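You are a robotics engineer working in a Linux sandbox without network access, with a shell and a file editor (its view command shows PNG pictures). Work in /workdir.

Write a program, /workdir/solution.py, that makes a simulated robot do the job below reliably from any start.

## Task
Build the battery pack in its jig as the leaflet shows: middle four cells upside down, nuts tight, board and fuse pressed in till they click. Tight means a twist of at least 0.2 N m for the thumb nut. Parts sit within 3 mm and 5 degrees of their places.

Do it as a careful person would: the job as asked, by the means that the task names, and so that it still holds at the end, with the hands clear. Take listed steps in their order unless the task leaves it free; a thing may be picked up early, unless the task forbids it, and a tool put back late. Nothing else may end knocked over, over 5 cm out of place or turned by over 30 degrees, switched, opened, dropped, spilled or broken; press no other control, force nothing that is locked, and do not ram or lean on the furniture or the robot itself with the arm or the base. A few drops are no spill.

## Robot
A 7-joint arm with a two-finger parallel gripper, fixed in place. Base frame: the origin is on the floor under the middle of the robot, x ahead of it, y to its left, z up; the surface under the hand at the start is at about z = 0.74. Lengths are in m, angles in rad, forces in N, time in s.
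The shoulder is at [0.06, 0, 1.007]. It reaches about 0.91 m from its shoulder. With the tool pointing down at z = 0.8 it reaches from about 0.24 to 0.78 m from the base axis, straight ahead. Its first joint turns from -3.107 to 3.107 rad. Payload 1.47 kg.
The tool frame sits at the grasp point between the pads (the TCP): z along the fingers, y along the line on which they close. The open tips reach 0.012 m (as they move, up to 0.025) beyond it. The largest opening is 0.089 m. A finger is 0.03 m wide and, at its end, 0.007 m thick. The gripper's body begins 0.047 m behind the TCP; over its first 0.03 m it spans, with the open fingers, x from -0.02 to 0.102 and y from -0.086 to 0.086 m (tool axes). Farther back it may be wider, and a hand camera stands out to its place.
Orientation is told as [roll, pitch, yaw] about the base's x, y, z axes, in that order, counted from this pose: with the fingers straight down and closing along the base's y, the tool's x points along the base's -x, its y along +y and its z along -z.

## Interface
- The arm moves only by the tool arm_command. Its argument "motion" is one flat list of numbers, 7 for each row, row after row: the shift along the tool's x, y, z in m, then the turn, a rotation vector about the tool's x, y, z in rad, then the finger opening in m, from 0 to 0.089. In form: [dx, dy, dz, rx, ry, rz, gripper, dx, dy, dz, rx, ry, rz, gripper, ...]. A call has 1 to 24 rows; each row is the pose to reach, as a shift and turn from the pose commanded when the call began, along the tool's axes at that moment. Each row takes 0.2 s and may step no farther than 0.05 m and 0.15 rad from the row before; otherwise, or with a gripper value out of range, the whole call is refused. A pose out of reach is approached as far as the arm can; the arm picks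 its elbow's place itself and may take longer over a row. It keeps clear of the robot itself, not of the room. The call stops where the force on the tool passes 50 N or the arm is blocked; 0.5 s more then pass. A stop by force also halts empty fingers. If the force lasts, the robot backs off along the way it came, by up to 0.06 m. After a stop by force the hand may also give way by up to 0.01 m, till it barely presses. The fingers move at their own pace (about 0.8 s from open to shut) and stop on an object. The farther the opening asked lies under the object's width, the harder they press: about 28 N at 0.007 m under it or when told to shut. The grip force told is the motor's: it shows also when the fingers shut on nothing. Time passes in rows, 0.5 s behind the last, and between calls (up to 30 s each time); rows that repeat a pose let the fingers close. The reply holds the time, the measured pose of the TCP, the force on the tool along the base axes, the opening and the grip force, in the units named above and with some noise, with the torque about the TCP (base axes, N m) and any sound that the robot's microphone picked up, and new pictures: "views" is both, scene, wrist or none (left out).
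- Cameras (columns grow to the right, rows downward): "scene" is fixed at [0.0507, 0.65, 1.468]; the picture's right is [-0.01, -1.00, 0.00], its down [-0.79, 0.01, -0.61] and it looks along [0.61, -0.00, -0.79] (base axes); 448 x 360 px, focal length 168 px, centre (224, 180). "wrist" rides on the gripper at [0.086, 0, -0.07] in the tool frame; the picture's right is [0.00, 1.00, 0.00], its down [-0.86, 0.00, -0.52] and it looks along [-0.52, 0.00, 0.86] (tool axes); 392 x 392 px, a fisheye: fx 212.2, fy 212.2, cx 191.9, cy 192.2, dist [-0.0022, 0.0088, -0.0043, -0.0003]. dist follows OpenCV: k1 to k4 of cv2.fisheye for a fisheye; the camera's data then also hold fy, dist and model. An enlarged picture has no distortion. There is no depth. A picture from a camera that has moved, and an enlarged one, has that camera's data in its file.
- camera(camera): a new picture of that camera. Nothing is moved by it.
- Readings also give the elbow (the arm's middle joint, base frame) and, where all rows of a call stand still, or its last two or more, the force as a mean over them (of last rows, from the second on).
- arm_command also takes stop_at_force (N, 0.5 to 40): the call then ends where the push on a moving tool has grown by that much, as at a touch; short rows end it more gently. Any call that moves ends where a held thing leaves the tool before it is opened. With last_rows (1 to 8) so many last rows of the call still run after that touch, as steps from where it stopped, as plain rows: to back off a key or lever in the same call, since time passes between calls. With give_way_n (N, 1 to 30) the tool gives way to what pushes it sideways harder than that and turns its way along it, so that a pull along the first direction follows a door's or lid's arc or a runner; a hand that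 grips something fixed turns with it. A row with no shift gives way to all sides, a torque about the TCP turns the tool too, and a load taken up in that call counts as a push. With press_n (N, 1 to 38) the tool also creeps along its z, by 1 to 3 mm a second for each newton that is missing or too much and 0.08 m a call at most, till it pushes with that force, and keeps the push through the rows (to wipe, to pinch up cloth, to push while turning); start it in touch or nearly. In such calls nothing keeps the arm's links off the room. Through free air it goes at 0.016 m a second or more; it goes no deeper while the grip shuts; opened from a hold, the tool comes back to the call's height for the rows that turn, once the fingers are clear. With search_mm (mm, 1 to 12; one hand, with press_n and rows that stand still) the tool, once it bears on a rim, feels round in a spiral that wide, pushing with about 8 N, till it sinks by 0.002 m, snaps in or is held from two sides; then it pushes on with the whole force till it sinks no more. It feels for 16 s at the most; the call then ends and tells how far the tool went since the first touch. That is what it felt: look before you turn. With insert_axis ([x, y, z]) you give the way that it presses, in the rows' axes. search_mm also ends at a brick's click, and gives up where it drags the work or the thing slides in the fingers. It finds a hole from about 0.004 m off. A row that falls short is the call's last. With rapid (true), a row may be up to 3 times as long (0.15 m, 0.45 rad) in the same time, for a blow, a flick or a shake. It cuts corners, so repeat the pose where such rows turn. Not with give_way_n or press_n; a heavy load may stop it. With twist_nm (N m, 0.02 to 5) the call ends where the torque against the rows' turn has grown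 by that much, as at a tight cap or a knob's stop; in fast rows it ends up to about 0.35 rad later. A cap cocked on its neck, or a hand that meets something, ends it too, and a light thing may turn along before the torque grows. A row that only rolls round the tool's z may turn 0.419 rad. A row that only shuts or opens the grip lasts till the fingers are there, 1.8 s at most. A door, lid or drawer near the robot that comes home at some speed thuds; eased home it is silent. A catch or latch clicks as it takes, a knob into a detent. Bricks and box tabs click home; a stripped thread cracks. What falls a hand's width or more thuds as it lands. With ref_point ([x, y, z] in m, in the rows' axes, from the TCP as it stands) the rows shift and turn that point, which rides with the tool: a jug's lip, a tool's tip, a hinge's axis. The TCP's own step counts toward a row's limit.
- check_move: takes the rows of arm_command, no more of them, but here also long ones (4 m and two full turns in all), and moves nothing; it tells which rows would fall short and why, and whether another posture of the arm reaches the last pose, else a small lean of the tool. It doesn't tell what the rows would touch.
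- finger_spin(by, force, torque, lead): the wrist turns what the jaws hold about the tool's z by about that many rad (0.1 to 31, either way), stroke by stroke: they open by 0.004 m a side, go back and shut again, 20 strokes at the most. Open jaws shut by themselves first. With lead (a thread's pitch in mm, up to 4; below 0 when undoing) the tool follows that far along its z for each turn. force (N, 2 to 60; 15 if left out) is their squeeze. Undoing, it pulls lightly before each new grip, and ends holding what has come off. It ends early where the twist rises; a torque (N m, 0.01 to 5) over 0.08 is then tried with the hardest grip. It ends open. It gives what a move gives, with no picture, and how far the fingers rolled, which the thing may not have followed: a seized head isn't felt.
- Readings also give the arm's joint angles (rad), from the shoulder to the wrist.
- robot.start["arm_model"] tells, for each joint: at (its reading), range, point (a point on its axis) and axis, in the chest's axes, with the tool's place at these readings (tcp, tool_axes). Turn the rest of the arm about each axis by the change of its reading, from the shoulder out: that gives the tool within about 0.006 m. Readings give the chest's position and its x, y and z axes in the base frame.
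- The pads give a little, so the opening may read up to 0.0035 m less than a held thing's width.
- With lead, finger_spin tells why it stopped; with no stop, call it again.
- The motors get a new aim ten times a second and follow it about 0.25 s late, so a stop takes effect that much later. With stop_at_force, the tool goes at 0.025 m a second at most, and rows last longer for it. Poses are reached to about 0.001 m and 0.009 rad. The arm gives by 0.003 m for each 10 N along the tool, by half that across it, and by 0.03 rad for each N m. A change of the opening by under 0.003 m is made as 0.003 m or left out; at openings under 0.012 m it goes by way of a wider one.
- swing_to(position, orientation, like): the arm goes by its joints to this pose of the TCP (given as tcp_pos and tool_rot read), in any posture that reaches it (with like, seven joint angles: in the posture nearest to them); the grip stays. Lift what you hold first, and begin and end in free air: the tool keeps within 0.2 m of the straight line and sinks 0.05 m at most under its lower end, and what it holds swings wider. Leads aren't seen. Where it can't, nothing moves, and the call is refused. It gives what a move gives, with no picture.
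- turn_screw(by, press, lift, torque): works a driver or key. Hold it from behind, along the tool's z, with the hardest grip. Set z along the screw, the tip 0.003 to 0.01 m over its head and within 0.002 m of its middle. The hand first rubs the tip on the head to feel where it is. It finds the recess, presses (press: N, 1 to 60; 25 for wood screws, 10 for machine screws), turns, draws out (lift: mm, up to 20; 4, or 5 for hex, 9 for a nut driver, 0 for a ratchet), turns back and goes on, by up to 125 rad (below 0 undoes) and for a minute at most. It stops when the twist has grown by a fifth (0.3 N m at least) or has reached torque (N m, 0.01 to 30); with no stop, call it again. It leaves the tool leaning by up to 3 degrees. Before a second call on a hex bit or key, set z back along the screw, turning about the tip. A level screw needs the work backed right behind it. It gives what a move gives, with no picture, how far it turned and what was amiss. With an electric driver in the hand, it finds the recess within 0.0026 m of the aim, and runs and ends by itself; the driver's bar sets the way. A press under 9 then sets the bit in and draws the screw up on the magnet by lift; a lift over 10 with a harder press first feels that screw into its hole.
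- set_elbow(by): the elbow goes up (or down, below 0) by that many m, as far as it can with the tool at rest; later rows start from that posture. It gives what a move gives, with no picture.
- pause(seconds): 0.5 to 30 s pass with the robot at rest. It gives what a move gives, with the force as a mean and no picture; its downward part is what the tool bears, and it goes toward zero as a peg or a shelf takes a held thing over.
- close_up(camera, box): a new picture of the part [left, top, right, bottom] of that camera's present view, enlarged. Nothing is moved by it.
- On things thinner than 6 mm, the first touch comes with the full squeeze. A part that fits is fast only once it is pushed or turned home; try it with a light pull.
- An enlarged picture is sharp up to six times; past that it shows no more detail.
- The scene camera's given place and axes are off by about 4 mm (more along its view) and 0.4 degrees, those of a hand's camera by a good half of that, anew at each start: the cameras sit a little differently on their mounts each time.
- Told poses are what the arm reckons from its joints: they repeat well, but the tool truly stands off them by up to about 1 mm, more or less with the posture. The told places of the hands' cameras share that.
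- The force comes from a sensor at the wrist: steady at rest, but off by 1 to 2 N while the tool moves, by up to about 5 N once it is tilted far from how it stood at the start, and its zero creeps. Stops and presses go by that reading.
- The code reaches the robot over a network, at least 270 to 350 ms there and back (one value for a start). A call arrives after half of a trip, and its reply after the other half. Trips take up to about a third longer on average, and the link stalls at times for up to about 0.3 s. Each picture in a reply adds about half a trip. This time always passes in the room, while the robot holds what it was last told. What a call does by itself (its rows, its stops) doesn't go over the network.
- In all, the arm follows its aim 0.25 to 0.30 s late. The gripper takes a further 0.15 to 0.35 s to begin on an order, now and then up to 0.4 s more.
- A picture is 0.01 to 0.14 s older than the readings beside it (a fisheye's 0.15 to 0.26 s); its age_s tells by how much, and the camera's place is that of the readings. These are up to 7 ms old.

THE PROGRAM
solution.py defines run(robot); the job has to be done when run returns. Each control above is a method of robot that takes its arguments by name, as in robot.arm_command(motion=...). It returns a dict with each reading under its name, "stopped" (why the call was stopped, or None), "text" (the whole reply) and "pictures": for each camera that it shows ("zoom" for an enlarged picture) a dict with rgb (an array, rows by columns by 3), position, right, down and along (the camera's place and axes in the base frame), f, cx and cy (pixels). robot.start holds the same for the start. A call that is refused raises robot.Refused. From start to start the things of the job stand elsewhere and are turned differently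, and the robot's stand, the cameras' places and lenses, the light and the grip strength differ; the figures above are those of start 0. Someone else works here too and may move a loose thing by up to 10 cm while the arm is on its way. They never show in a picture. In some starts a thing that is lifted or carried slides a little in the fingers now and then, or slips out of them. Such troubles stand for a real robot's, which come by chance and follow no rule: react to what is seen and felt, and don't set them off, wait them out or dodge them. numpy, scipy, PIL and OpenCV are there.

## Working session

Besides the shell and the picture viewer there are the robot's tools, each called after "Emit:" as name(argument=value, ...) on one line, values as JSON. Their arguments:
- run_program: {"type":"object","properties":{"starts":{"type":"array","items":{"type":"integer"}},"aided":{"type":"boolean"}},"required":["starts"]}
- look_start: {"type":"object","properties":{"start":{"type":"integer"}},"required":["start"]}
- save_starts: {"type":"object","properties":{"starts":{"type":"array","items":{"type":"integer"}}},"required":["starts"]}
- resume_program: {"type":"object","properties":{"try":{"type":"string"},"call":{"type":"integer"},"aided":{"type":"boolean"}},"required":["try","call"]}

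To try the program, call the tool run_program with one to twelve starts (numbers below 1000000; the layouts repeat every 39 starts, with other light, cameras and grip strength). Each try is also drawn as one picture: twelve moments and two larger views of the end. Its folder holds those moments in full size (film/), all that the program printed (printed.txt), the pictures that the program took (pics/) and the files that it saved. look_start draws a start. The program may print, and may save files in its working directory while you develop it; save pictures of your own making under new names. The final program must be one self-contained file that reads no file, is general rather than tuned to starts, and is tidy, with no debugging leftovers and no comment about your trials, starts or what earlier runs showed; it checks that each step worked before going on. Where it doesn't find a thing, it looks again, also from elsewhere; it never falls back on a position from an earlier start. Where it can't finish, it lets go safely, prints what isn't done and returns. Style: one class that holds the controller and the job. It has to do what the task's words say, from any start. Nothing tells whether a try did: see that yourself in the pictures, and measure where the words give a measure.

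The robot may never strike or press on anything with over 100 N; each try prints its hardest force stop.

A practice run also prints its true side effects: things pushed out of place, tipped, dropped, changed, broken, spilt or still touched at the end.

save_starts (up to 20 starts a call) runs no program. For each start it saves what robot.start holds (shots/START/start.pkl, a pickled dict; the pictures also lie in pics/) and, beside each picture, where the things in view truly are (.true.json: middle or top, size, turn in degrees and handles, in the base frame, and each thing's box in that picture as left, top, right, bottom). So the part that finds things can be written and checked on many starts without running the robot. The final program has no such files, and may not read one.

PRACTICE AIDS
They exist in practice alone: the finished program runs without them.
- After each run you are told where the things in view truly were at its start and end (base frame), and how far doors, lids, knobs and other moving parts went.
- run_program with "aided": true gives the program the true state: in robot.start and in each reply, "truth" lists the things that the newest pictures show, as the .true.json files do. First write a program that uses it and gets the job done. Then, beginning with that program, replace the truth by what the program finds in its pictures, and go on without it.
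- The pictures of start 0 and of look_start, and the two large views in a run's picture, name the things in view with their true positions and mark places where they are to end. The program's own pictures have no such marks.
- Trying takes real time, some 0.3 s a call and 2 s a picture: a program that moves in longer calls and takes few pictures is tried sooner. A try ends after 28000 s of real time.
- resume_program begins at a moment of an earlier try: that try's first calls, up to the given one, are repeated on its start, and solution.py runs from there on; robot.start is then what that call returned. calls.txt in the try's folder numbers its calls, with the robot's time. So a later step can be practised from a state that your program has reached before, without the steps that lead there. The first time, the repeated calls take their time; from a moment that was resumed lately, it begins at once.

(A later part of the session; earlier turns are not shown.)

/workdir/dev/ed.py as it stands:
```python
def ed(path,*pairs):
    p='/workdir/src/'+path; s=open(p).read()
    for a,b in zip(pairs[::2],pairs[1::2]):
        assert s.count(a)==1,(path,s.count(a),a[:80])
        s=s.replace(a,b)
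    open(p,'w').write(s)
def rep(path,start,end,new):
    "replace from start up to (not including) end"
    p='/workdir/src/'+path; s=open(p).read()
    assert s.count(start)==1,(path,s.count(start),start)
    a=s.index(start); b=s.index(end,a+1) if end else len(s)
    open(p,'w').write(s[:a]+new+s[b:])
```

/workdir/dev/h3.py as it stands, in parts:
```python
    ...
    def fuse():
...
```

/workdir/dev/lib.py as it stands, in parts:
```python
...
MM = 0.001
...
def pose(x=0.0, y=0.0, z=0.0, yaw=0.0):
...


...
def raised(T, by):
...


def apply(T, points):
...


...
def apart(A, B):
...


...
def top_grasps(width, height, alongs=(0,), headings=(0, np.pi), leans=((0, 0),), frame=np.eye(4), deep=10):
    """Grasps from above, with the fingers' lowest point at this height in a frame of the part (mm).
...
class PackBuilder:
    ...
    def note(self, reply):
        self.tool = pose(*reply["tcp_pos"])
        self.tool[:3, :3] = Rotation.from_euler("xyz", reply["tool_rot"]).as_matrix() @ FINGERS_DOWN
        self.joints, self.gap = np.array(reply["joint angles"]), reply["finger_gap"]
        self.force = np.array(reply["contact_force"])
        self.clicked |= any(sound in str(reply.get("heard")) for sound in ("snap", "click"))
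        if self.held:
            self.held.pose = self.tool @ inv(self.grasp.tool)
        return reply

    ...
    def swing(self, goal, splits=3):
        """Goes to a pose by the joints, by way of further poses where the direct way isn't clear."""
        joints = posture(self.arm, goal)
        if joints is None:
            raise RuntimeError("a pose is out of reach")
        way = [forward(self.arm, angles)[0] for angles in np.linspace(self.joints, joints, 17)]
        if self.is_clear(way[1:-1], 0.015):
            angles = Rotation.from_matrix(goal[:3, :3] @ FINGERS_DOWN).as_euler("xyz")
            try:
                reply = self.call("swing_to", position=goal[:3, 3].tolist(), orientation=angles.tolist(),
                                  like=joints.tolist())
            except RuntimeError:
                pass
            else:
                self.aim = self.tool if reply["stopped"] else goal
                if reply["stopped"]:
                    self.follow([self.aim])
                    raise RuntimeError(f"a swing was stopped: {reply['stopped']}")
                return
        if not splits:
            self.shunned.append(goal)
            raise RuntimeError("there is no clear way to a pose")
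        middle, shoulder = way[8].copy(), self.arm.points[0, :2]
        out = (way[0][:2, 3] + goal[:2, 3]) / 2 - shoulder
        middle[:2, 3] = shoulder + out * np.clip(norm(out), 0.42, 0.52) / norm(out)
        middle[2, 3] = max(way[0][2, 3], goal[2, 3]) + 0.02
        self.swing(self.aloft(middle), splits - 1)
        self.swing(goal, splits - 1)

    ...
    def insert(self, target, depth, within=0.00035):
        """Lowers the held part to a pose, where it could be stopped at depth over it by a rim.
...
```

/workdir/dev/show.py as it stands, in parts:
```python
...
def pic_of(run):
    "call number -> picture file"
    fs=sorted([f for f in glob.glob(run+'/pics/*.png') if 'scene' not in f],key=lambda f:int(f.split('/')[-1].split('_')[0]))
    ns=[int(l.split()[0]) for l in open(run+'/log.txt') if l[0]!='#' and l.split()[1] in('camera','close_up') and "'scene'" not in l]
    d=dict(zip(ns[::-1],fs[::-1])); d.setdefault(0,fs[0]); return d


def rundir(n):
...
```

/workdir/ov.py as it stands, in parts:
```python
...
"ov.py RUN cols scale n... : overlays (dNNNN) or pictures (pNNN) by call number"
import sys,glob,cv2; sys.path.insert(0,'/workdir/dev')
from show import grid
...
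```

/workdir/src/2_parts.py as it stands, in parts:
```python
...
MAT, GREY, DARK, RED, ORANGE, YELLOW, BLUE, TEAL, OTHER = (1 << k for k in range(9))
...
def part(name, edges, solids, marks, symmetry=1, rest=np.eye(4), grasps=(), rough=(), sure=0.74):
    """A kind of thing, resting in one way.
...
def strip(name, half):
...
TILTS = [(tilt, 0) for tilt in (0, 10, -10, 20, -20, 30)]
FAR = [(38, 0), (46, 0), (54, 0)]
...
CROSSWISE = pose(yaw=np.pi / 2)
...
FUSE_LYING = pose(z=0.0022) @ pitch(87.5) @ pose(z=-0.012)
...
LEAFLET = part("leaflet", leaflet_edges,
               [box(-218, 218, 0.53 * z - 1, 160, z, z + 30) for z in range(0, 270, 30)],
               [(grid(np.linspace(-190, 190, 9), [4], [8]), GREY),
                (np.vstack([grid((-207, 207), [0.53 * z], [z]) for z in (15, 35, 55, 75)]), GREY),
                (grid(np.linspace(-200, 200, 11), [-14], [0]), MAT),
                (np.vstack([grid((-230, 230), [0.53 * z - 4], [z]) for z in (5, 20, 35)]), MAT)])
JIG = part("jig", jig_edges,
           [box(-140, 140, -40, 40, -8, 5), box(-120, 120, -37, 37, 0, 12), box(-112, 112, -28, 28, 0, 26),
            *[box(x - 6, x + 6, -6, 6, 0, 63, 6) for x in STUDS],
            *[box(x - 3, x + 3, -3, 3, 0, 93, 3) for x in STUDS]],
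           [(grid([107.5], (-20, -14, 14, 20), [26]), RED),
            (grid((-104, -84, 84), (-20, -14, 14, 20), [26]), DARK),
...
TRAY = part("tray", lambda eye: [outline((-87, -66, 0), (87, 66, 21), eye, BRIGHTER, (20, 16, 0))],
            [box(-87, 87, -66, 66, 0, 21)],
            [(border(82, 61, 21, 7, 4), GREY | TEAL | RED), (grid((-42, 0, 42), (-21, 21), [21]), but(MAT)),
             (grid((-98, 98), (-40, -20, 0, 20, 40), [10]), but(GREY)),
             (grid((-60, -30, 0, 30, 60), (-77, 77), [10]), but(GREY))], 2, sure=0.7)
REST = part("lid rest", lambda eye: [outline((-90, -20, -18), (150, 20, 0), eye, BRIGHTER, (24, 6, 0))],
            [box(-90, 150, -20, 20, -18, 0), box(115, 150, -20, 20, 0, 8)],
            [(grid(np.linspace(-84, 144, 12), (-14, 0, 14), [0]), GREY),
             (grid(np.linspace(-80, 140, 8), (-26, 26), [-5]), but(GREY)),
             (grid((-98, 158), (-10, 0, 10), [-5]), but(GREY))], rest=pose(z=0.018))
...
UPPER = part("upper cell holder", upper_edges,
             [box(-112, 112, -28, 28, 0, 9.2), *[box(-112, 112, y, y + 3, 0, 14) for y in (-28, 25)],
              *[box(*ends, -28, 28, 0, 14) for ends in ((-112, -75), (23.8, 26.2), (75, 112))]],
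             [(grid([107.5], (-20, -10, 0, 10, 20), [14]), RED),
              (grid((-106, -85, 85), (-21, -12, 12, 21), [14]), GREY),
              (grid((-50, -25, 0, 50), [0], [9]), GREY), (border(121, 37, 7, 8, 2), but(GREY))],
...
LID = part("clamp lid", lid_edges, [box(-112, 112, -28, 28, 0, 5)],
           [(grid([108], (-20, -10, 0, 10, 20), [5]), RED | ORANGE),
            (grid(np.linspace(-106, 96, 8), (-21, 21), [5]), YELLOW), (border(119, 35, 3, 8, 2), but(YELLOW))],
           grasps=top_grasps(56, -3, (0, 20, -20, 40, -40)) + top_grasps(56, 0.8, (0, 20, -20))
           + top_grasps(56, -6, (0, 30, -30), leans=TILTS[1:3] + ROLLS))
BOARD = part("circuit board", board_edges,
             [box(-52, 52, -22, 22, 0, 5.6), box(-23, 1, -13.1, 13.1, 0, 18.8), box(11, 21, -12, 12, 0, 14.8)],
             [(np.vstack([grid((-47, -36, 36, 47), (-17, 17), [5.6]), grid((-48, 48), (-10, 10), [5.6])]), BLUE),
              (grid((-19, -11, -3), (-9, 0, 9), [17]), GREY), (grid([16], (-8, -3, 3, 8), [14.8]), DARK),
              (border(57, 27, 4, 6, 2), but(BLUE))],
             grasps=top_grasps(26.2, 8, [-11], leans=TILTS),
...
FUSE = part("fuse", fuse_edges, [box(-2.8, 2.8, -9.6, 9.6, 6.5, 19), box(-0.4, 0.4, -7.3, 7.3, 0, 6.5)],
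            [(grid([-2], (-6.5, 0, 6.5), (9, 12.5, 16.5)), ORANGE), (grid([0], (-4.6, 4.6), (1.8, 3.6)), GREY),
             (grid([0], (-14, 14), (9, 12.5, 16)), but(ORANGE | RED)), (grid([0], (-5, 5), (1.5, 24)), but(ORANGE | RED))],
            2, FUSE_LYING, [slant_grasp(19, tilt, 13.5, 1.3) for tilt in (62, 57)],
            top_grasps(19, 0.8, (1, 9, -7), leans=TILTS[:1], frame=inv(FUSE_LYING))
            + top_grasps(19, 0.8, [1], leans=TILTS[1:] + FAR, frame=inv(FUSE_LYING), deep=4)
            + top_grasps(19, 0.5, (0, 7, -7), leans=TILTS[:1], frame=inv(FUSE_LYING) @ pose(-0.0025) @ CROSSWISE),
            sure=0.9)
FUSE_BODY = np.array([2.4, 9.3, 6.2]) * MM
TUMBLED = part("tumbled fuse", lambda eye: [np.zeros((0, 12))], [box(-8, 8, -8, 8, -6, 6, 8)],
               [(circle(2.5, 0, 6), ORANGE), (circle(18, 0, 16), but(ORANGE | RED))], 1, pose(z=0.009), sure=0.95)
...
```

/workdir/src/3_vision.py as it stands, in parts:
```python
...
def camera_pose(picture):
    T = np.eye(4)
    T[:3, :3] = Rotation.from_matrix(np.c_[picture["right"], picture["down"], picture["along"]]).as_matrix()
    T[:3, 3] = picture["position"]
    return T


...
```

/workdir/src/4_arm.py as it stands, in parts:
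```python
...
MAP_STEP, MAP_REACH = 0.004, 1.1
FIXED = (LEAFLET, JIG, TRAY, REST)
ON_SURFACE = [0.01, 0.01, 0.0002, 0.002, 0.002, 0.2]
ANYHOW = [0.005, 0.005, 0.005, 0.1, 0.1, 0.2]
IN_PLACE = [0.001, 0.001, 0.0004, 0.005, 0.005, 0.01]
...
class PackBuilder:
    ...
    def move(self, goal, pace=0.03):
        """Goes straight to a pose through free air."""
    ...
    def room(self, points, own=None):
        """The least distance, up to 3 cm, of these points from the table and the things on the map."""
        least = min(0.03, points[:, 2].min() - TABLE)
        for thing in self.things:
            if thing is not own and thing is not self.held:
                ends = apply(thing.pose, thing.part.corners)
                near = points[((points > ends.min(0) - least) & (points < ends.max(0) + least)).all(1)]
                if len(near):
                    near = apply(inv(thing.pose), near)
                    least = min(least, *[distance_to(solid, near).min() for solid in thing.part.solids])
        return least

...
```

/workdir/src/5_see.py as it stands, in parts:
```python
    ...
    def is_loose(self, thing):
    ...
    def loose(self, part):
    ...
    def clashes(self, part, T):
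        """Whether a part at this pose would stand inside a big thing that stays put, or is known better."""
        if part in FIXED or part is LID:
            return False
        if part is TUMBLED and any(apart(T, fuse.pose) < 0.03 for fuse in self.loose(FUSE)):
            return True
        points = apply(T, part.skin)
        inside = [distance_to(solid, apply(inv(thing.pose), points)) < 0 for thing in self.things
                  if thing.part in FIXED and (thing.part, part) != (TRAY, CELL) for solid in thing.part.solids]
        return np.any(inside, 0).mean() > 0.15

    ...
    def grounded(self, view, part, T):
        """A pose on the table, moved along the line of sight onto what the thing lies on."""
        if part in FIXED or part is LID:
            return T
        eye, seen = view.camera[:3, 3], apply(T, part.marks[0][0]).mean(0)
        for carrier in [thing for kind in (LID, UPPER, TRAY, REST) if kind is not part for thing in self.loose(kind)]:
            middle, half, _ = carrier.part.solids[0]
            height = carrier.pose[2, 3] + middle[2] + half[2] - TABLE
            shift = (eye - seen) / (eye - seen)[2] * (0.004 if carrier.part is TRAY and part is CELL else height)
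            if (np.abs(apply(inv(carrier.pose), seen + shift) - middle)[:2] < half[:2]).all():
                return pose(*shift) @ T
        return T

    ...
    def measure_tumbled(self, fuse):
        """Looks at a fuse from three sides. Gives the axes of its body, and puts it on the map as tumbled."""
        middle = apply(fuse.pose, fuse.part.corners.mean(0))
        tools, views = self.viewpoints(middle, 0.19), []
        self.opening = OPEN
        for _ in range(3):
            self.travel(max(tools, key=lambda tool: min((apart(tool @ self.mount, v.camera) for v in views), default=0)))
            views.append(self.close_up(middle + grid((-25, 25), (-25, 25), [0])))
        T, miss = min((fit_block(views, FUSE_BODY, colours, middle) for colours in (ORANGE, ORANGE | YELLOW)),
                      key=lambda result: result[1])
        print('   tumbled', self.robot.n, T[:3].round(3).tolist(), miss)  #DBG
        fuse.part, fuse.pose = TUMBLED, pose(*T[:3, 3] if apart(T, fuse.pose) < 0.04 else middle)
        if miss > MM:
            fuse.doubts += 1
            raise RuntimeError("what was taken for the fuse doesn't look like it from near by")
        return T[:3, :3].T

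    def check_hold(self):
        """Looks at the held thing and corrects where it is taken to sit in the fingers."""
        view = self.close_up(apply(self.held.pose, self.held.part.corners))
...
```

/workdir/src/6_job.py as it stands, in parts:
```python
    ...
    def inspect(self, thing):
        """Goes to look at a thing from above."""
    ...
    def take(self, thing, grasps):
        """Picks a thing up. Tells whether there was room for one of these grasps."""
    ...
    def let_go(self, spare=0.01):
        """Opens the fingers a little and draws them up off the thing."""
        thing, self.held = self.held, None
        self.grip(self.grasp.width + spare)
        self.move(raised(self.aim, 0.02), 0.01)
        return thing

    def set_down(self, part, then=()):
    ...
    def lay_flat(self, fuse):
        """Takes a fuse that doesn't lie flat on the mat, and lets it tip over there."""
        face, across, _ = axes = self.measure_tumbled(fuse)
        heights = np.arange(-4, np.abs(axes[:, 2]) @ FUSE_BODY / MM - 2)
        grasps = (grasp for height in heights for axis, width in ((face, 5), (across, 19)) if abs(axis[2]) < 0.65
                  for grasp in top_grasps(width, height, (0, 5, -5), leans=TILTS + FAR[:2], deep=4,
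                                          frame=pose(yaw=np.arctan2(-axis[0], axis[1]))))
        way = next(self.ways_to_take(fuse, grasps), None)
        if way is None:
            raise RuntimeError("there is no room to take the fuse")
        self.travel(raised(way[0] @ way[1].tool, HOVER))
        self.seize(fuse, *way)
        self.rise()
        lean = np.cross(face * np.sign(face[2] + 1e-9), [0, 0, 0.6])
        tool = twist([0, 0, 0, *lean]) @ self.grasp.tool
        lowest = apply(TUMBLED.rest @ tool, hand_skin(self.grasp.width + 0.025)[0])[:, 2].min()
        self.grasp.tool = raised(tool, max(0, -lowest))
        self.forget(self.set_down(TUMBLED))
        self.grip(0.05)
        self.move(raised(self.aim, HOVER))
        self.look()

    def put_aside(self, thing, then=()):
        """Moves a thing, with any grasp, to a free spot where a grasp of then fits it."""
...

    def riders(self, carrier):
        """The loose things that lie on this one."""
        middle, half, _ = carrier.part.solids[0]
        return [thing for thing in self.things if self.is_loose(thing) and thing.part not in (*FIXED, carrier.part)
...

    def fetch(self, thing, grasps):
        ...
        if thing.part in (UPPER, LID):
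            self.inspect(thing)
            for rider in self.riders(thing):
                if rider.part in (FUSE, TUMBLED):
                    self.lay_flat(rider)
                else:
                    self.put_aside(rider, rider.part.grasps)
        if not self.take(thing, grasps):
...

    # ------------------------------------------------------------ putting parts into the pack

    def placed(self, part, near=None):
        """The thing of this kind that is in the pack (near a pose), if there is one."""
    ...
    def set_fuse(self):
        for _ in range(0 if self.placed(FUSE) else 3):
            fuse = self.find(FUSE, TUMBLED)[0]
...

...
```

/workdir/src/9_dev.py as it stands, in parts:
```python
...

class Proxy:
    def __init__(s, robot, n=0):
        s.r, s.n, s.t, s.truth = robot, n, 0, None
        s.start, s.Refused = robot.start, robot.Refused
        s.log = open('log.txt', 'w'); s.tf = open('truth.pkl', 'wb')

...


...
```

```bash
cd /workdir; cat > lg.sh <<'E'
#!/bin/bash
# lg.sh RUN FROM TO : compact log
python3 - "$@" <<'P'
import sys,re,ast; sys.path.insert(0,'/workdir/dev')
from show import rundir
import numpy as np
a,b=int(sys.argv[2]),int(sys.argv[3]); on=False
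for l in open(rundir(sys.argv[1])+'/log.txt'):
    if l[0]=='#':
        if on and 'cell' not in l: print(l.rstrip())
        continue
    n,name,rest=l.split(' ',2); on=a<=int(n)<=b
    if not on: continue
    o,r=rest.split(' -> '); r=ast.literal_eval(r.strip()); o=ast.literal_eval(o)
    if 'tcp_pos' not in r: print(n,name); continue
    op=o.pop('last',[None])[-1]
    for k in ('position','orientation','like','insert_axis'): o.pop(k,None)
    print(n,name[:5],''.join(f'{k[:7]}={v} ' for k,v in o.items()),'op',op,r['tcp_pos'],np.degrees(r['tool_rot']).round().astype(int).tolist(),'F',r['contact_force'],'gap',r['finger_gap'],(r.get('stopped') or '')[:60].replace('stopped in row','STOP').replace('the force on the tool ',''),r.get('heard',''))
P
E
chmod +x lg.sh; ./lg.sh 15.5 45 54; echo; ./lg.sh 15.7 34 48; echo; ./lg.sh 15.6 48 68; ./ov.py 15.7 3 0.6 measure; cat runs/015_start7/fits.txt
```

```text
45 close_up
46 arm_c rows=2  op 0.089 [0.5178, -0.0042, 0.8871] [0, 0, 179] F [-0.2, -0.3, 0.0] gap 0.0888  
47 swing  op None [0.5034, 0.0001, 0.8893] [0, 10, -42] F [0.1, -0.3, 0.1] gap 0.0888  
48 arm_c rows=2  op 0.089 [0.5033, 0.0, 0.8395] [0, 10, -42] F [0.3, 0.1, 0.4] gap 0.0888  
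49 arm_c rows=5  op 0.026 [0.5035, 0.0002, 0.8095] [0, 10, -42] F [-0.2, 0.4, -0.3] gap 0.0255  
50 arm_c stop_at=6 rows=11  op 0.026 [0.5032, 0.0003, 0.7792] [0, 10, -42] F [-0.4, -0.1, 0.2] gap 0.0255  
51 arm_c rows=1  op 0.011 [0.504, 0.0001, 0.7815] [0, 10, -42] F [0.3, -0.8, 2.4] gap 0.0115  
52 arm_c rows=1  op 0.026 [0.5034, 0.0007, 0.7797] [0, 10, -42] F [0.0, -0.1, 0.2] gap 0.0263  
53 arm_c rows=2  op 0.026 [0.5027, 0.0005, 0.8401] [0, 10, -42] F [-0.2, 0.0, 0.0] gap 0.0263  
54 arm_c rows=3  op 0.026 [0.5035, 0.0007, 0.9008] [0, 10, -42] F [-0.1, 0.1, -0.1] gap 0.0263  

34 arm_c rows=1  op 0.089 [0.5216, 0.2063, 0.8906] [0, 15, -86] F [-0.7, 0.0, 0.5] gap 0.0888  
35 swing  op None [0.6057, 0.0841, 0.8907] [0, 15, -86] F [-0.6, -0.2, 0.5] gap 0.0888  
36 arm_c rows=1  op 0.089 [0.6054, 0.0827, 0.8632] [0, 15, -86] F [-0.3, 0.5, 0.1] gap 0.0888  
37 camera
38 close_up
39 arm_c rows=1  op 0.089 [0.6051, 0.0825, 0.8901] [0, 15, -86] F [-0.4, 0.1, 0.3] gap 0.0888  
40 swing  op None [0.6018, 0.0864, 0.8873] [0, 0, 59] F [-0.2, 0.2, -0.5] gap 0.0888  
41 arm_c rows=3  op 0.089 [0.6018, 0.0862, 0.8258] [0, 0, 59] F [-0.2, 0.5, 0.4] gap 0.0888  
42 camera
43 close_up
44 arm_c rows=5  op 0.026 [0.6022, 0.0864, 0.7954] [0, 0, 59] F [0.0, 0.1, 0.1] gap 0.0263  
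45 arm_c stop_at=6 rows=11  op 0.026 [0.6016, 0.0868, 0.7659] [0, 0, 59] F [-0.1, -0.1, 0.3] gap 0.0263  
46 arm_c rows=1  op 0.011 [0.6016, 0.0863, 0.766] [0, 0, 59] F [0.0, 0.1, 0.3] gap 0.0111  
47 arm_c rows=1  op 0.026 [0.6016, 0.0864, 0.766] [0, 0, 59] F [-0.1, 0.0, 0.1] gap 0.0263  
48 arm_c rows=2  op 0.026 [0.6013, 0.0859, 0.8251] [0, 0, 59] F [0.1, 0.1, -0.5] gap 0.0263  

48 arm_c rows=2  op 0.089 [0.627, -0.0512, 0.8865] [0, 0, 173] F [0.0, -0.1, -0.2] gap 0.0889  
49 swing  op None [0.6101, -0.0444, 0.8895] [0, 10, -24] F [0.2, 0.1, -0.1] gap 0.0889  
50 arm_c rows=2  op 0.089 [0.6103, -0.0452, 0.8377] [0, 10, -24] F [0.2, -0.1, -0.1] gap 0.0889  
51 arm_c rows=5  op 0.012 [0.6102, -0.0449, 0.808] [0, 10, -24] F [0.1, -0.1, 0.0] gap 0.012  
52 arm_c stop_at=6 rows=10  op 0.012 [0.6106, -0.0449, 0.7778] [0, 10, -24] F [0.2, 0.0, -0.1] gap 0.012  
53 arm_c rows=1  op 0.0 [0.6104, -0.0449, 0.7778] [0, 10, -24] F [0.2, 0.0, 0.1] gap 0.0044  
54 arm_c rows=4  op 0.0 [0.6099, -0.0448, 0.803] [0, 10, -24] F [0.3, -0.1, -0.2] gap 0.0044  
55 arm_c rows=4  op 0.0 [0.61, -0.0451, 0.9066] [0, 10, -24] F [0.6, -0.3, -0.8] gap 0.0044  
56 arm_c rows=1  op 0.0 [0.6099, -0.0451, 0.9152] [0, 10, -24] F [0.0, -0.6, -0.4] gap 0.0044  
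57 swing  op None [0.4592, 0.1164, 0.9069] [-34, 8, -30] F [0.3, 0.1, -0.1] gap 0.0044  
58 arm_c rows=3  op 0.0 [0.4598, 0.1158, 0.835] [-34, 8, -30] F [0.4, 0.2, 0.4] gap 0.0044  
59 camera
60 close_up
61 arm_c rows=2  op 0.0 [0.4594, 0.1162, 0.8046] [-34, 8, -30] F [0.3, 0.3, 0.1] gap 0.0044  
62 arm_c stop_at=3 rows=17  op 0.0 [0.4593, 0.1164, 0.7728] [-34, 8, -30] F [0.4, 0.0, 0.5] gap 0.0044 STOP 17: changed by as much  
63 arm_c rows=1  op 0.015 [0.4593, 0.1164, 0.7728] [-34, 8, -30] F [0.2, 0.2, 0.0] gap 0.0148  
64 arm_c rows=2  op 0.015 [0.4593, 0.1163, 0.7927] [-34, 8, -30] F [0.2, -0.1, 0.0] gap 0.0148  
65 arm_c rows=1  op 0.05 [0.4593, 0.1163, 0.7927] [-34, 8, -30] F [0.1, 0.0, 0.0] gap 0.0499  
66 arm_c rows=3  op 0.05 [0.4594, 0.1156, 0.8531] [-34, 8, -30] F [0.1, -0.1, 0.0] gap 0.0499  
67 camera
# new tumbled fuse 1.00 [0.454 0.102 0.749] -0
# new tumbled fuse 1.00 [0.459 0.093 0.749] -0
68 arm_c rows=3  op 0.089 [0.4594, 0.1163, 0.9134] [-34, 8, -30] F [0.3, -0.2, 0.1] gap 0.0889  
  [14] jig jig share 0.87 change [1.7 0.7 0.5] [-0.  -0.  -0.1] at [0.3609 0.4171 0.791 ]
  [28] measure upper cell holder share 0.99 change [-0.   1.8  0. ] [-0.  -0.  -1.1] at [ 0.561  -0.0253  0.747 ]
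  [33] measure clamp lid share 0.99 change [ 0.3 -0.3  0. ] [-0. -0.  0.] at [0.5193 0.209  0.7605]
  [38] measure fuse share 1.00 change [-2.9  0.6  0. ] [-0.   0.   2.9] at [0.6019 0.0863 0.7421]
  [43] measure fuse share 0.85 change [ 0.3  0.3 -0. ] [-0.   0.   0.3] at [0.6023 0.0865 0.7421]
  [54] measure fuse share 0.85 change [-2.2  3.1 -0. ] [-0. -0.  1.] at [0.6    0.0894 0.7421]
  [65] measure fuse share 1.00 change [-1.2  1.   0. ] [0.  0.  2.7] at [0.6046 0.0868 0.7421]
  [68] measure fuse share 0.83 change [ 0.7 -0.  -0. ] [-0.   0.  -0.1] at [0.6054 0.0868 0.7421]
```

View /workdir/pics/a.png

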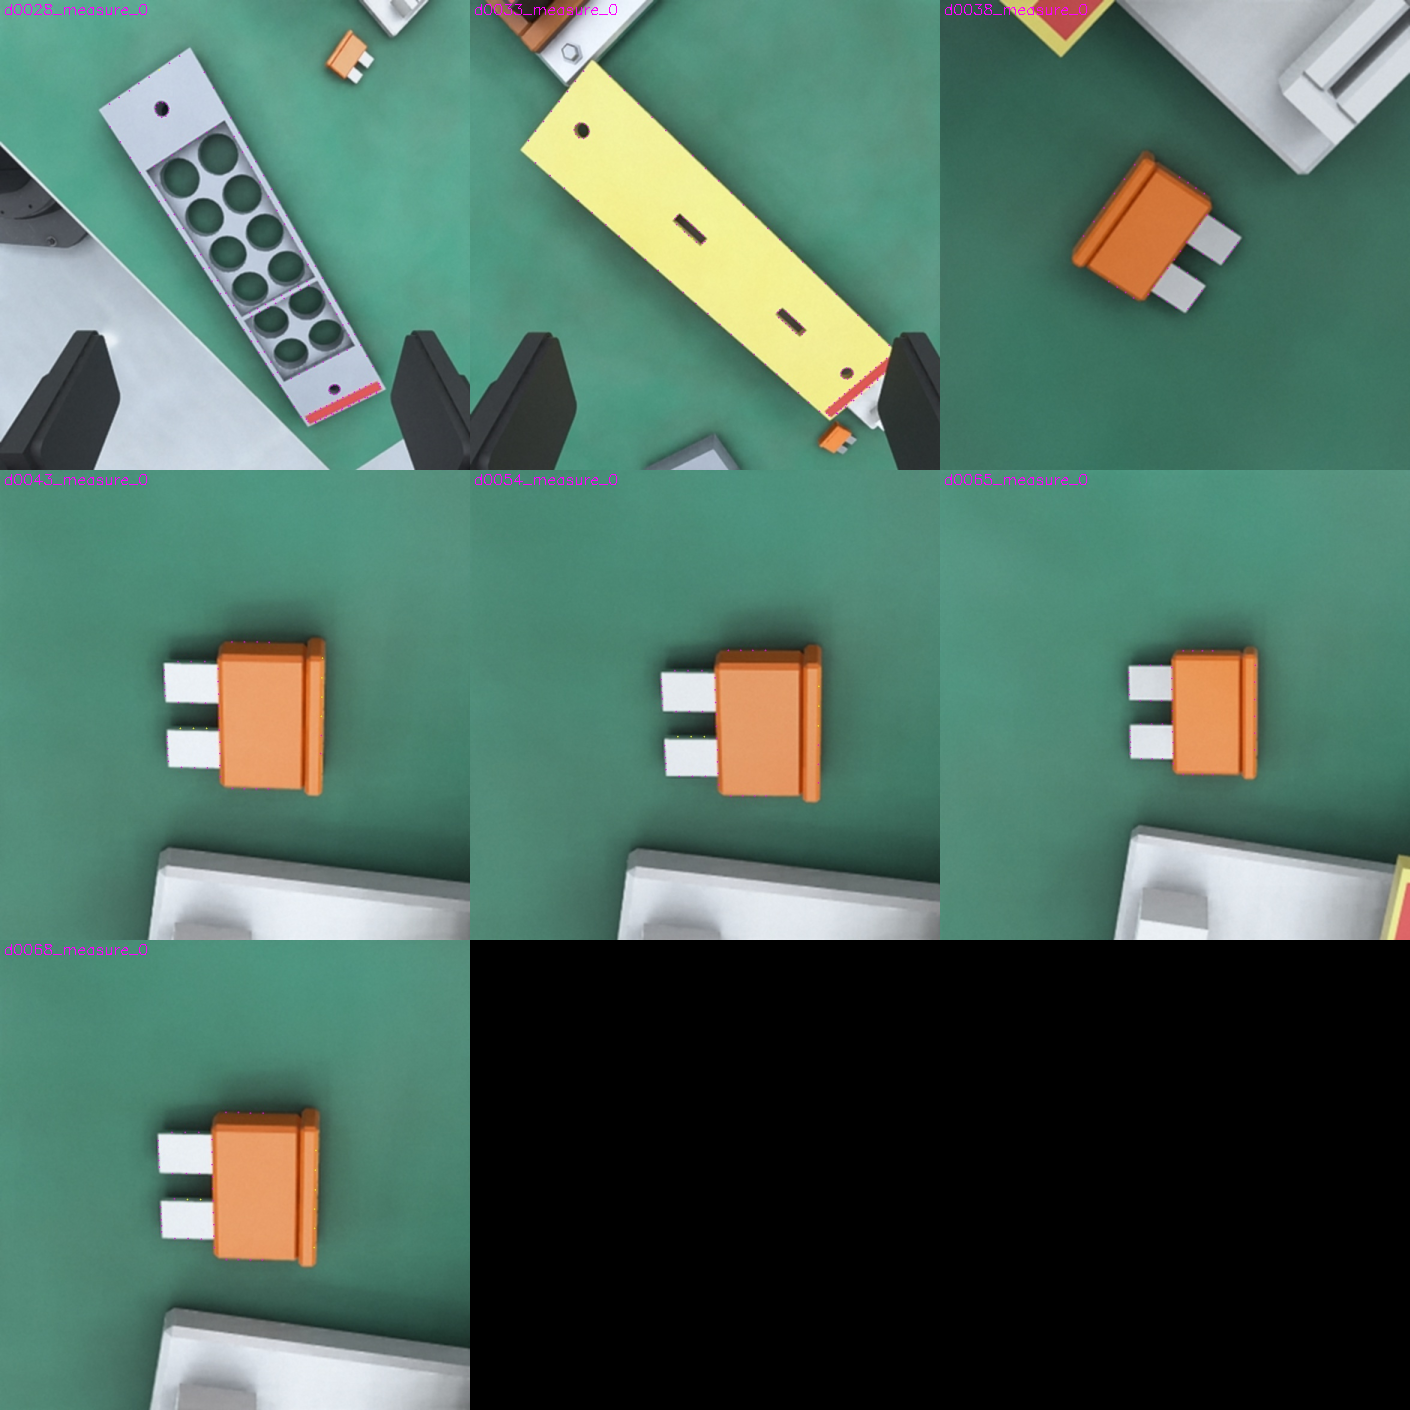

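```bash
cd /workdir; ./lg.sh 15.5 36 45 | grep -n close; ./lg.sh 15.5 55 56;  ./lg.sh 15.6 68 80 | grep close; ./ov.py 15.5 4 0.5 p39 p42 p45 p55; cp pics/a.png pics/b.png; ./ov.py 15.6 4 0.5 p60 p67 p79 p137; python3 -c "
import cv2,numpy as np
a=cv2.imread('pics/b.png'); b=cv2.imread('pics/a.png'); cv2.imwrite('pics/a.png',np.vstack([a,b]))"
```

```text
2:37 close_up
6:41 close_up
10:45 close_up
55 arm_c rows=1  op 0.089 [0.5036, 0.0008, 0.9006] [0, 10, -42] F [-0.2, 0.0, 0.0] gap 0.0885  
56 camera
# gone tumbled fuse 1.00 [0.501 0.002 0.754] -0
# new tumbled fuse 1.00 [0.513 0.011 0.758] 1
71 close_up
75 close_up
79 close_upTraceback (most recent call last):
  File "/workdir/./ov.py", line 8, in <module>
    if a[0]=='p': fs+=[pic_of(run)[int(a[1:])]]
                       ~~~~~~~~~~~^^^^^^^^^^^^
KeyError: 39
Traceback (most recent call last):
  File "<string>", line 3, in <module>
    a=cv2.imread('pics/b.png'); b=cv2.imread('pics/a.png'); cv2.imwrite('pics/a.png',np.vstack([a,b]))
                                                                                     ~~~~~~~~~^^^^^^^
ValueError: all the input array dimensions except for the concatenation axis must match exactly, but along dimension 1, the array at index 0 has size 1410 and the array at index 1 has size 1568
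```

View /workdir/pics/a.png

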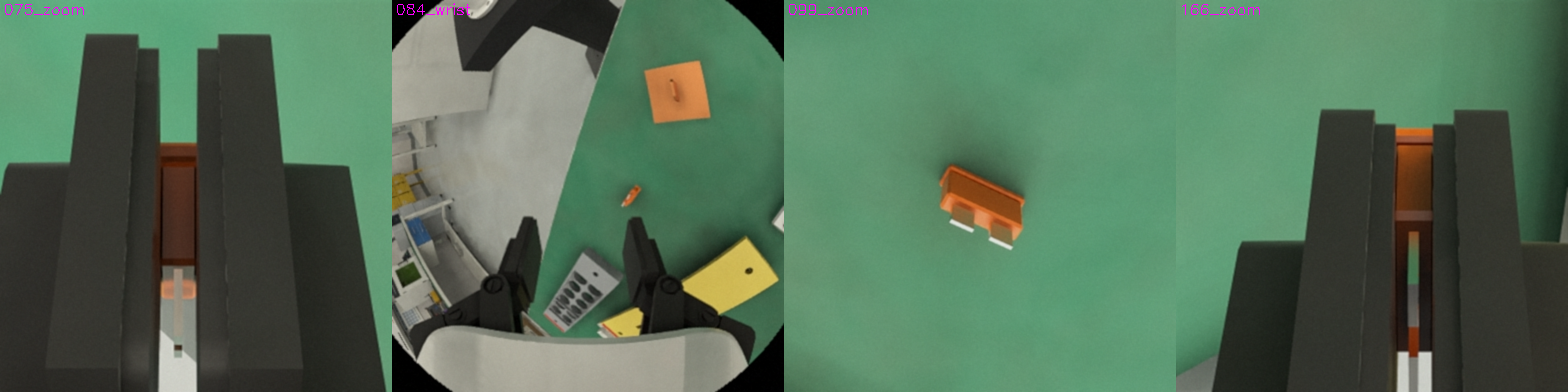

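```bash
cd /workdir; ./ov.py 15.5 4 0.55 p37 p41 p45 p56
```

```text
(no output)
```

View /workdir/pics/a.png

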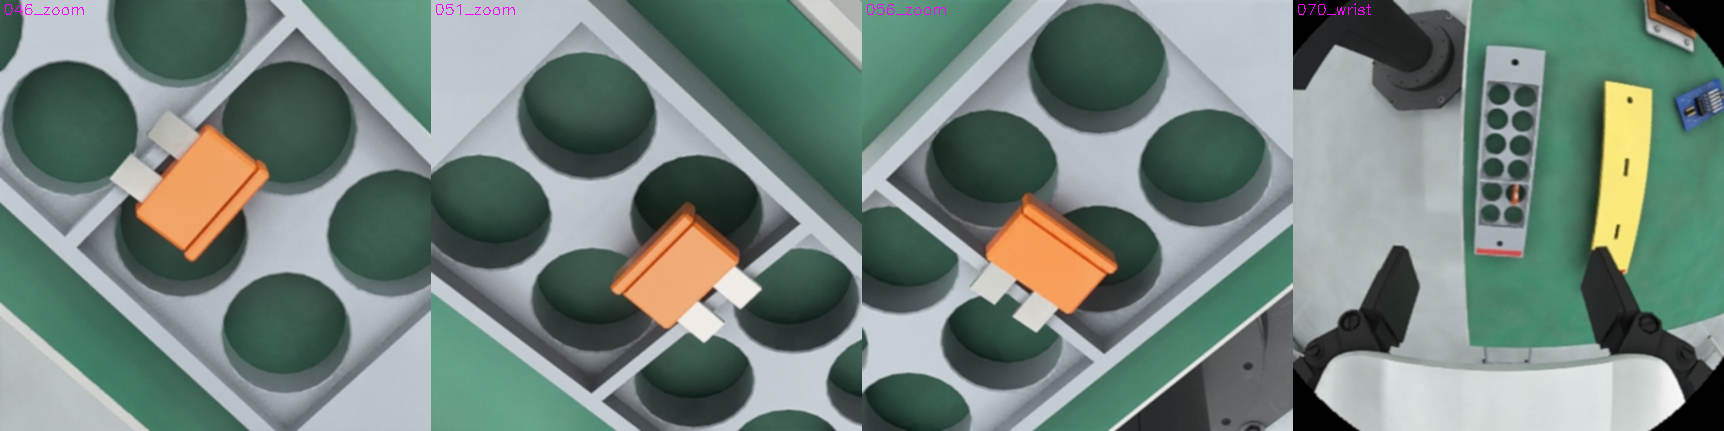

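```bash
cd /workdir; grep -h 'hold fuse' runs/015*/fits.txt | cut -c1-110; cat > dev/e.py <<'E'
from ed import *
ed('2_parts.py','''top_grasps(19, 0.5, (0, 7, -7), leans=TILTS[:1], frame=inv(FUSE_LYING) @ pose(-0.0025) @ CROSSWISE)''',
'''top_grasps(12.5, 1.3, (0, 8, -8), leans=TILTS[:1], frame=inv(FUSE_LYING) @ CROSSWISE)''')
ed('5_see.py','''        if part is TUMBLED and any(apart(T, fuse.pose) < 0.03 for fuse in self.loose(FUSE)):
            return True
''','''        if part is TUMBLED and any(norm(apply(thing.pose, points)[:, :2] - T[:2, 3], axis=1).min() < 0.023
                                   for thing in self.things for points, colours in thing.part.marks[:1]
                                   if colours & (RED | ORANGE) and thing.part is not TUMBLED):
            return True
''','''is known better."""''','''is a piece of another."""''',
'''        """Looks at a fuse from three sides. Gives the axes of its body, and puts it on the map as tumbled."""''',
'''        """Looks at a fuse from three sides and notes it as tumbled. Gives its body's axes; None if it is none."""''',
'''        fuse.part, fuse.pose = TUMBLED, pose(*T[:3, 3] if apart(T, fuse.pose) < 0.04 else middle)
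        if miss > MM:
            fuse.doubts += 1
            raise RuntimeError("what was taken for the fuse doesn't look like it from near by")
        return T[:3, :3].T
''','''        if miss > MM:
            fuse.doubts += 1
            return None
        self.things = [thing for thing in self.things if thing.part not in (FUSE, TUMBLED)] + [fuse]
        fuse.part, fuse.pose = TUMBLED, pose(*T[:3, 3])
        return T[:3, :3].T
''')
ed('4_arm.py','''            if thing is not own and thing is not self.held:
''','''            if thing is not own and thing is not self.held and thing.part is not TUMBLED:
''')
ed('6_job.py','''        face, across, _ = axes = self.measure_tumbled(fuse)
        heights = np.arange(-4, np.abs(axes[:, 2]) @ FUSE_BODY / MM - 2)
        grasps = (grasp for height in heights for axis, width in ((face, 5), (across, 19)) if abs(axis[2]) < 0.65
                  for grasp in top_grasps(width, height, (0, 5, -5), leans=TILTS + FAR[:2], deep=4,
                                          frame=pose(yaw=np.arctan2(-axis[0], axis[1]))))
''','''        axes = self.measure_tumbled(fuse)
        if axes is None:
            return
        face, heights = axes[0], np.arange(-4, np.abs(axes[:, 2]) @ FUSE_BODY / MM - 2)
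        grasps = (grasp for height, aside in product(heights, (0, 0.002, -0.002))
                  for axis, width in zip(axes, (5, 19)) if abs(axis[2]) < 0.65
                  for grasp in top_grasps(width, height, (0, 4, -4), leans=TILTS + FAR[:1], deep=4,
                                          frame=pose(yaw=np.arctan2(-axis[0], axis[1])) @ pose(y=aside)))
''','''        self.move(raised(self.aim, 0.02), 0.01)
        return thing
''','''        across = self.aim[:3, 1]
        self.move(pose(*0.02 * ([0, 0, 1] - across * across[2])) @ self.aim, 0.01)
        return thing
''','''            for rider in self.riders(thing):
                if rider.part in (FUSE, TUMBLED):
''','''            for rider in self.riders(thing):
                if not any(other is rider for other in self.things):
                    continue
                if rider.part in (FUSE, TUMBLED):
''')
rep('6_job.py','''    def riders(self''','''    # ------------------------------------------------------------ putting''','''    def rider_on(self, carrier):
        """A loose thing that lies on this one, if there is any."""
        middle, half, _ = carrier.part.solids[0]
        for thing in sorted(self.things, key=lambda thing: thing.doubts):
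            aside = np.abs(apply(inv(carrier.pose), thing.pose[:3, 3]) - middle) - half
            if (self.is_loose(thing) and thing.part not in (*FIXED, carrier.part) and thing.doubts < 2
                    and thing.pose[2, 3] > carrier.pose[2, 3] + 0.003 and aside[:2].max() < 0.005):
                return thing
        return None

    def fetch(self, thing, grasps):
        """Takes a thing with one of these grasps; where none fits, it first moves it to a free spot."""
        for _ in range(5 if thing.part in (UPPER, LID) else 0):
            self.inspect(thing)
            rider = self.rider_on(thing)
            if rider is None:
                break
            (self.lay_flat if rider.part in (FUSE, TUMBLED) else self.put_aside)(rider)
        if not self.take(thing, grasps):
            self.put_aside(thing, grasps)
            if not self.take(thing, grasps):
                raise RuntimeError(f"there is no room to take the {thing.part.name}")

''')
ed('6_job.py','for _ in range(0 if self.placed(FUSE) else 3):','for _ in range(0 if self.placed(FUSE) else 5):')
E
cd dev; python3 e.py; cd ..; grep -n "doubts" src/*.py
```

```text
  [43] hold fuse share 0.78 change [-0.8  0.1  0.8] [ 0.1  2.1 -0. ] at [0.4423 0.179  0.8016]
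  [59] hold fuse share 0.96 change [-0.6  0.2 -0.5] [-0.  -0.1  0. ] at [0.4432 0.1796 0.8872]
  [62] hold fuse share 0.96 change [-0.  0. -0.] [-0.  0.  0.] at [0.4427 0.1791 0.8017]
  [44] hold fuse share 0.67 change [-0.1 -0.2 -0.1] [ 0. -0.  0.] at [ 0.5205 -0.0226  0.8027]
  [60] hold fuse share 0.91 change [-0.2 -0.2 -0.3] [ 0. -0.  0.] at [ 0.5211 -0.0229  0.888 ]
  [63] hold fuse share 0.91 change [ 0.1 -0.1 -0. ] [0. 0. 0.] at [ 0.5202 -0.0228  0.8027]
  [70] hold fuse share 0.83 change [ 0.3 -0.2  0.1] [0. 0. 0.] at [0.3981 0.2622 0.8027]
  [86] hold fuse share 0.93 change [-0.  -0.1 -0.2] [-0. -0.  0.] at [0.3978 0.2625 0.8884]
  [89] hold fuse share 0.96 change [ 0.1  0.  -0.1] [-0.  0.  0.] at [0.3986 0.2621 0.8028]
  [158] hold fuse share 0.62 change [-0.6 -0.  -0.6] [-0.  -0.1  0. ] at [0.4614 0.0972 0.8032]
  [174] hold fuse share 0.91 change [-0.4 -0.3 -0.6] [ 0.  -0.1  0. ] at [0.4609 0.0985 0.8889]
  [177] hold fuse share 0.96 change [ 0.1  0.  -0.2] [-0.  0.  0.] at [0.4611 0.0973 0.8031]
src/5_see.py:73:        self.things.append(SimpleNamespace(part=part, pose=T, score=score, doubts=0, in_pack=False))
src/5_see.py:175:            fuse.doubts += 1
src/6_job.py:8:                           key=lambda thing: (thing.doubts, parts.index(thing.part), -thing.score))
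src/6_job.py:9:            if known and known[0].doubts <= search + 1:
src/6_job.py:10:                return [thing for thing in known if thing.doubts == known[0].doubts]
src/6_job.py:22:            thing.doubts += 1
src/6_job.py:88:                    thing.part, thing.pose, thing.doubts = part, T, 0
src/6_job.py:187:        for thing in sorted(self.things, key=lambda thing: thing.doubts):
src/6_job.py:189:            if (self.is_loose(thing) and thing.part not in (*FIXED, carrier.part) and thing.doubts < 2
src/6_job.py:404:            if fuse.part is FUSE and not fuse.doubts and fuse.pose[2, 3] < TABLE + 0.006:
src/9_dev.py:94:        b.things = [SimpleNamespace(**{'doubts': 0, **t, 'part': PARTS[t['part']]}) for t in st['things']]
```

```bash
cd /workdir; nproc; free -g | head -2; cat > dev/e.py <<'E'
from ed import *
ed('5_see.py','for kind in (LID, UPPER, TRAY, REST) if kind is not part for thing in self.loose(kind)]:','for kind in CARRIERS + (TRAY, REST) if kind is not part for thing in self.loose(kind)]:')
ed('4_arm.py','FIXED = (LEAFLET, JIG, TRAY, REST)\n','FIXED = (LEAFLET, JIG, TRAY, REST)\nCARRIERS = (LID, UPPER, BOARD)\n')
ed('6_job.py','thing.part in (UPPER, LID) else 0','thing.part in CARRIERS else 0')
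ed('9_dev.py','''class Proxy:''','''import builtins
DBG = []
def print(*a, **k):
    s = ' '.join(map(str, a))
    if not DBG: DBG.append(open('dbg.txt', 'w'))
    DBG[0].write(s + '\\n'); DBG[0].flush()
    if not s.startswith((' ', '== step', 'mount')): builtins.print(f'[{NOW[0].n if NOW else 0}]', s[:200])
NOW = []


class Proxy:''','''        s.start, s.Refused = robot.start, robot.Refused
''','''        s.start, s.Refused = robot.start, robot.Refused; NOW.append(s)
''')
E
cd dev; python3 e.py; cd ..; ./mk.py
```

```text
2
               total        used        free      shared  buff/cache   available
Mem:               3           0           3           0           0           3
ok 1879
```

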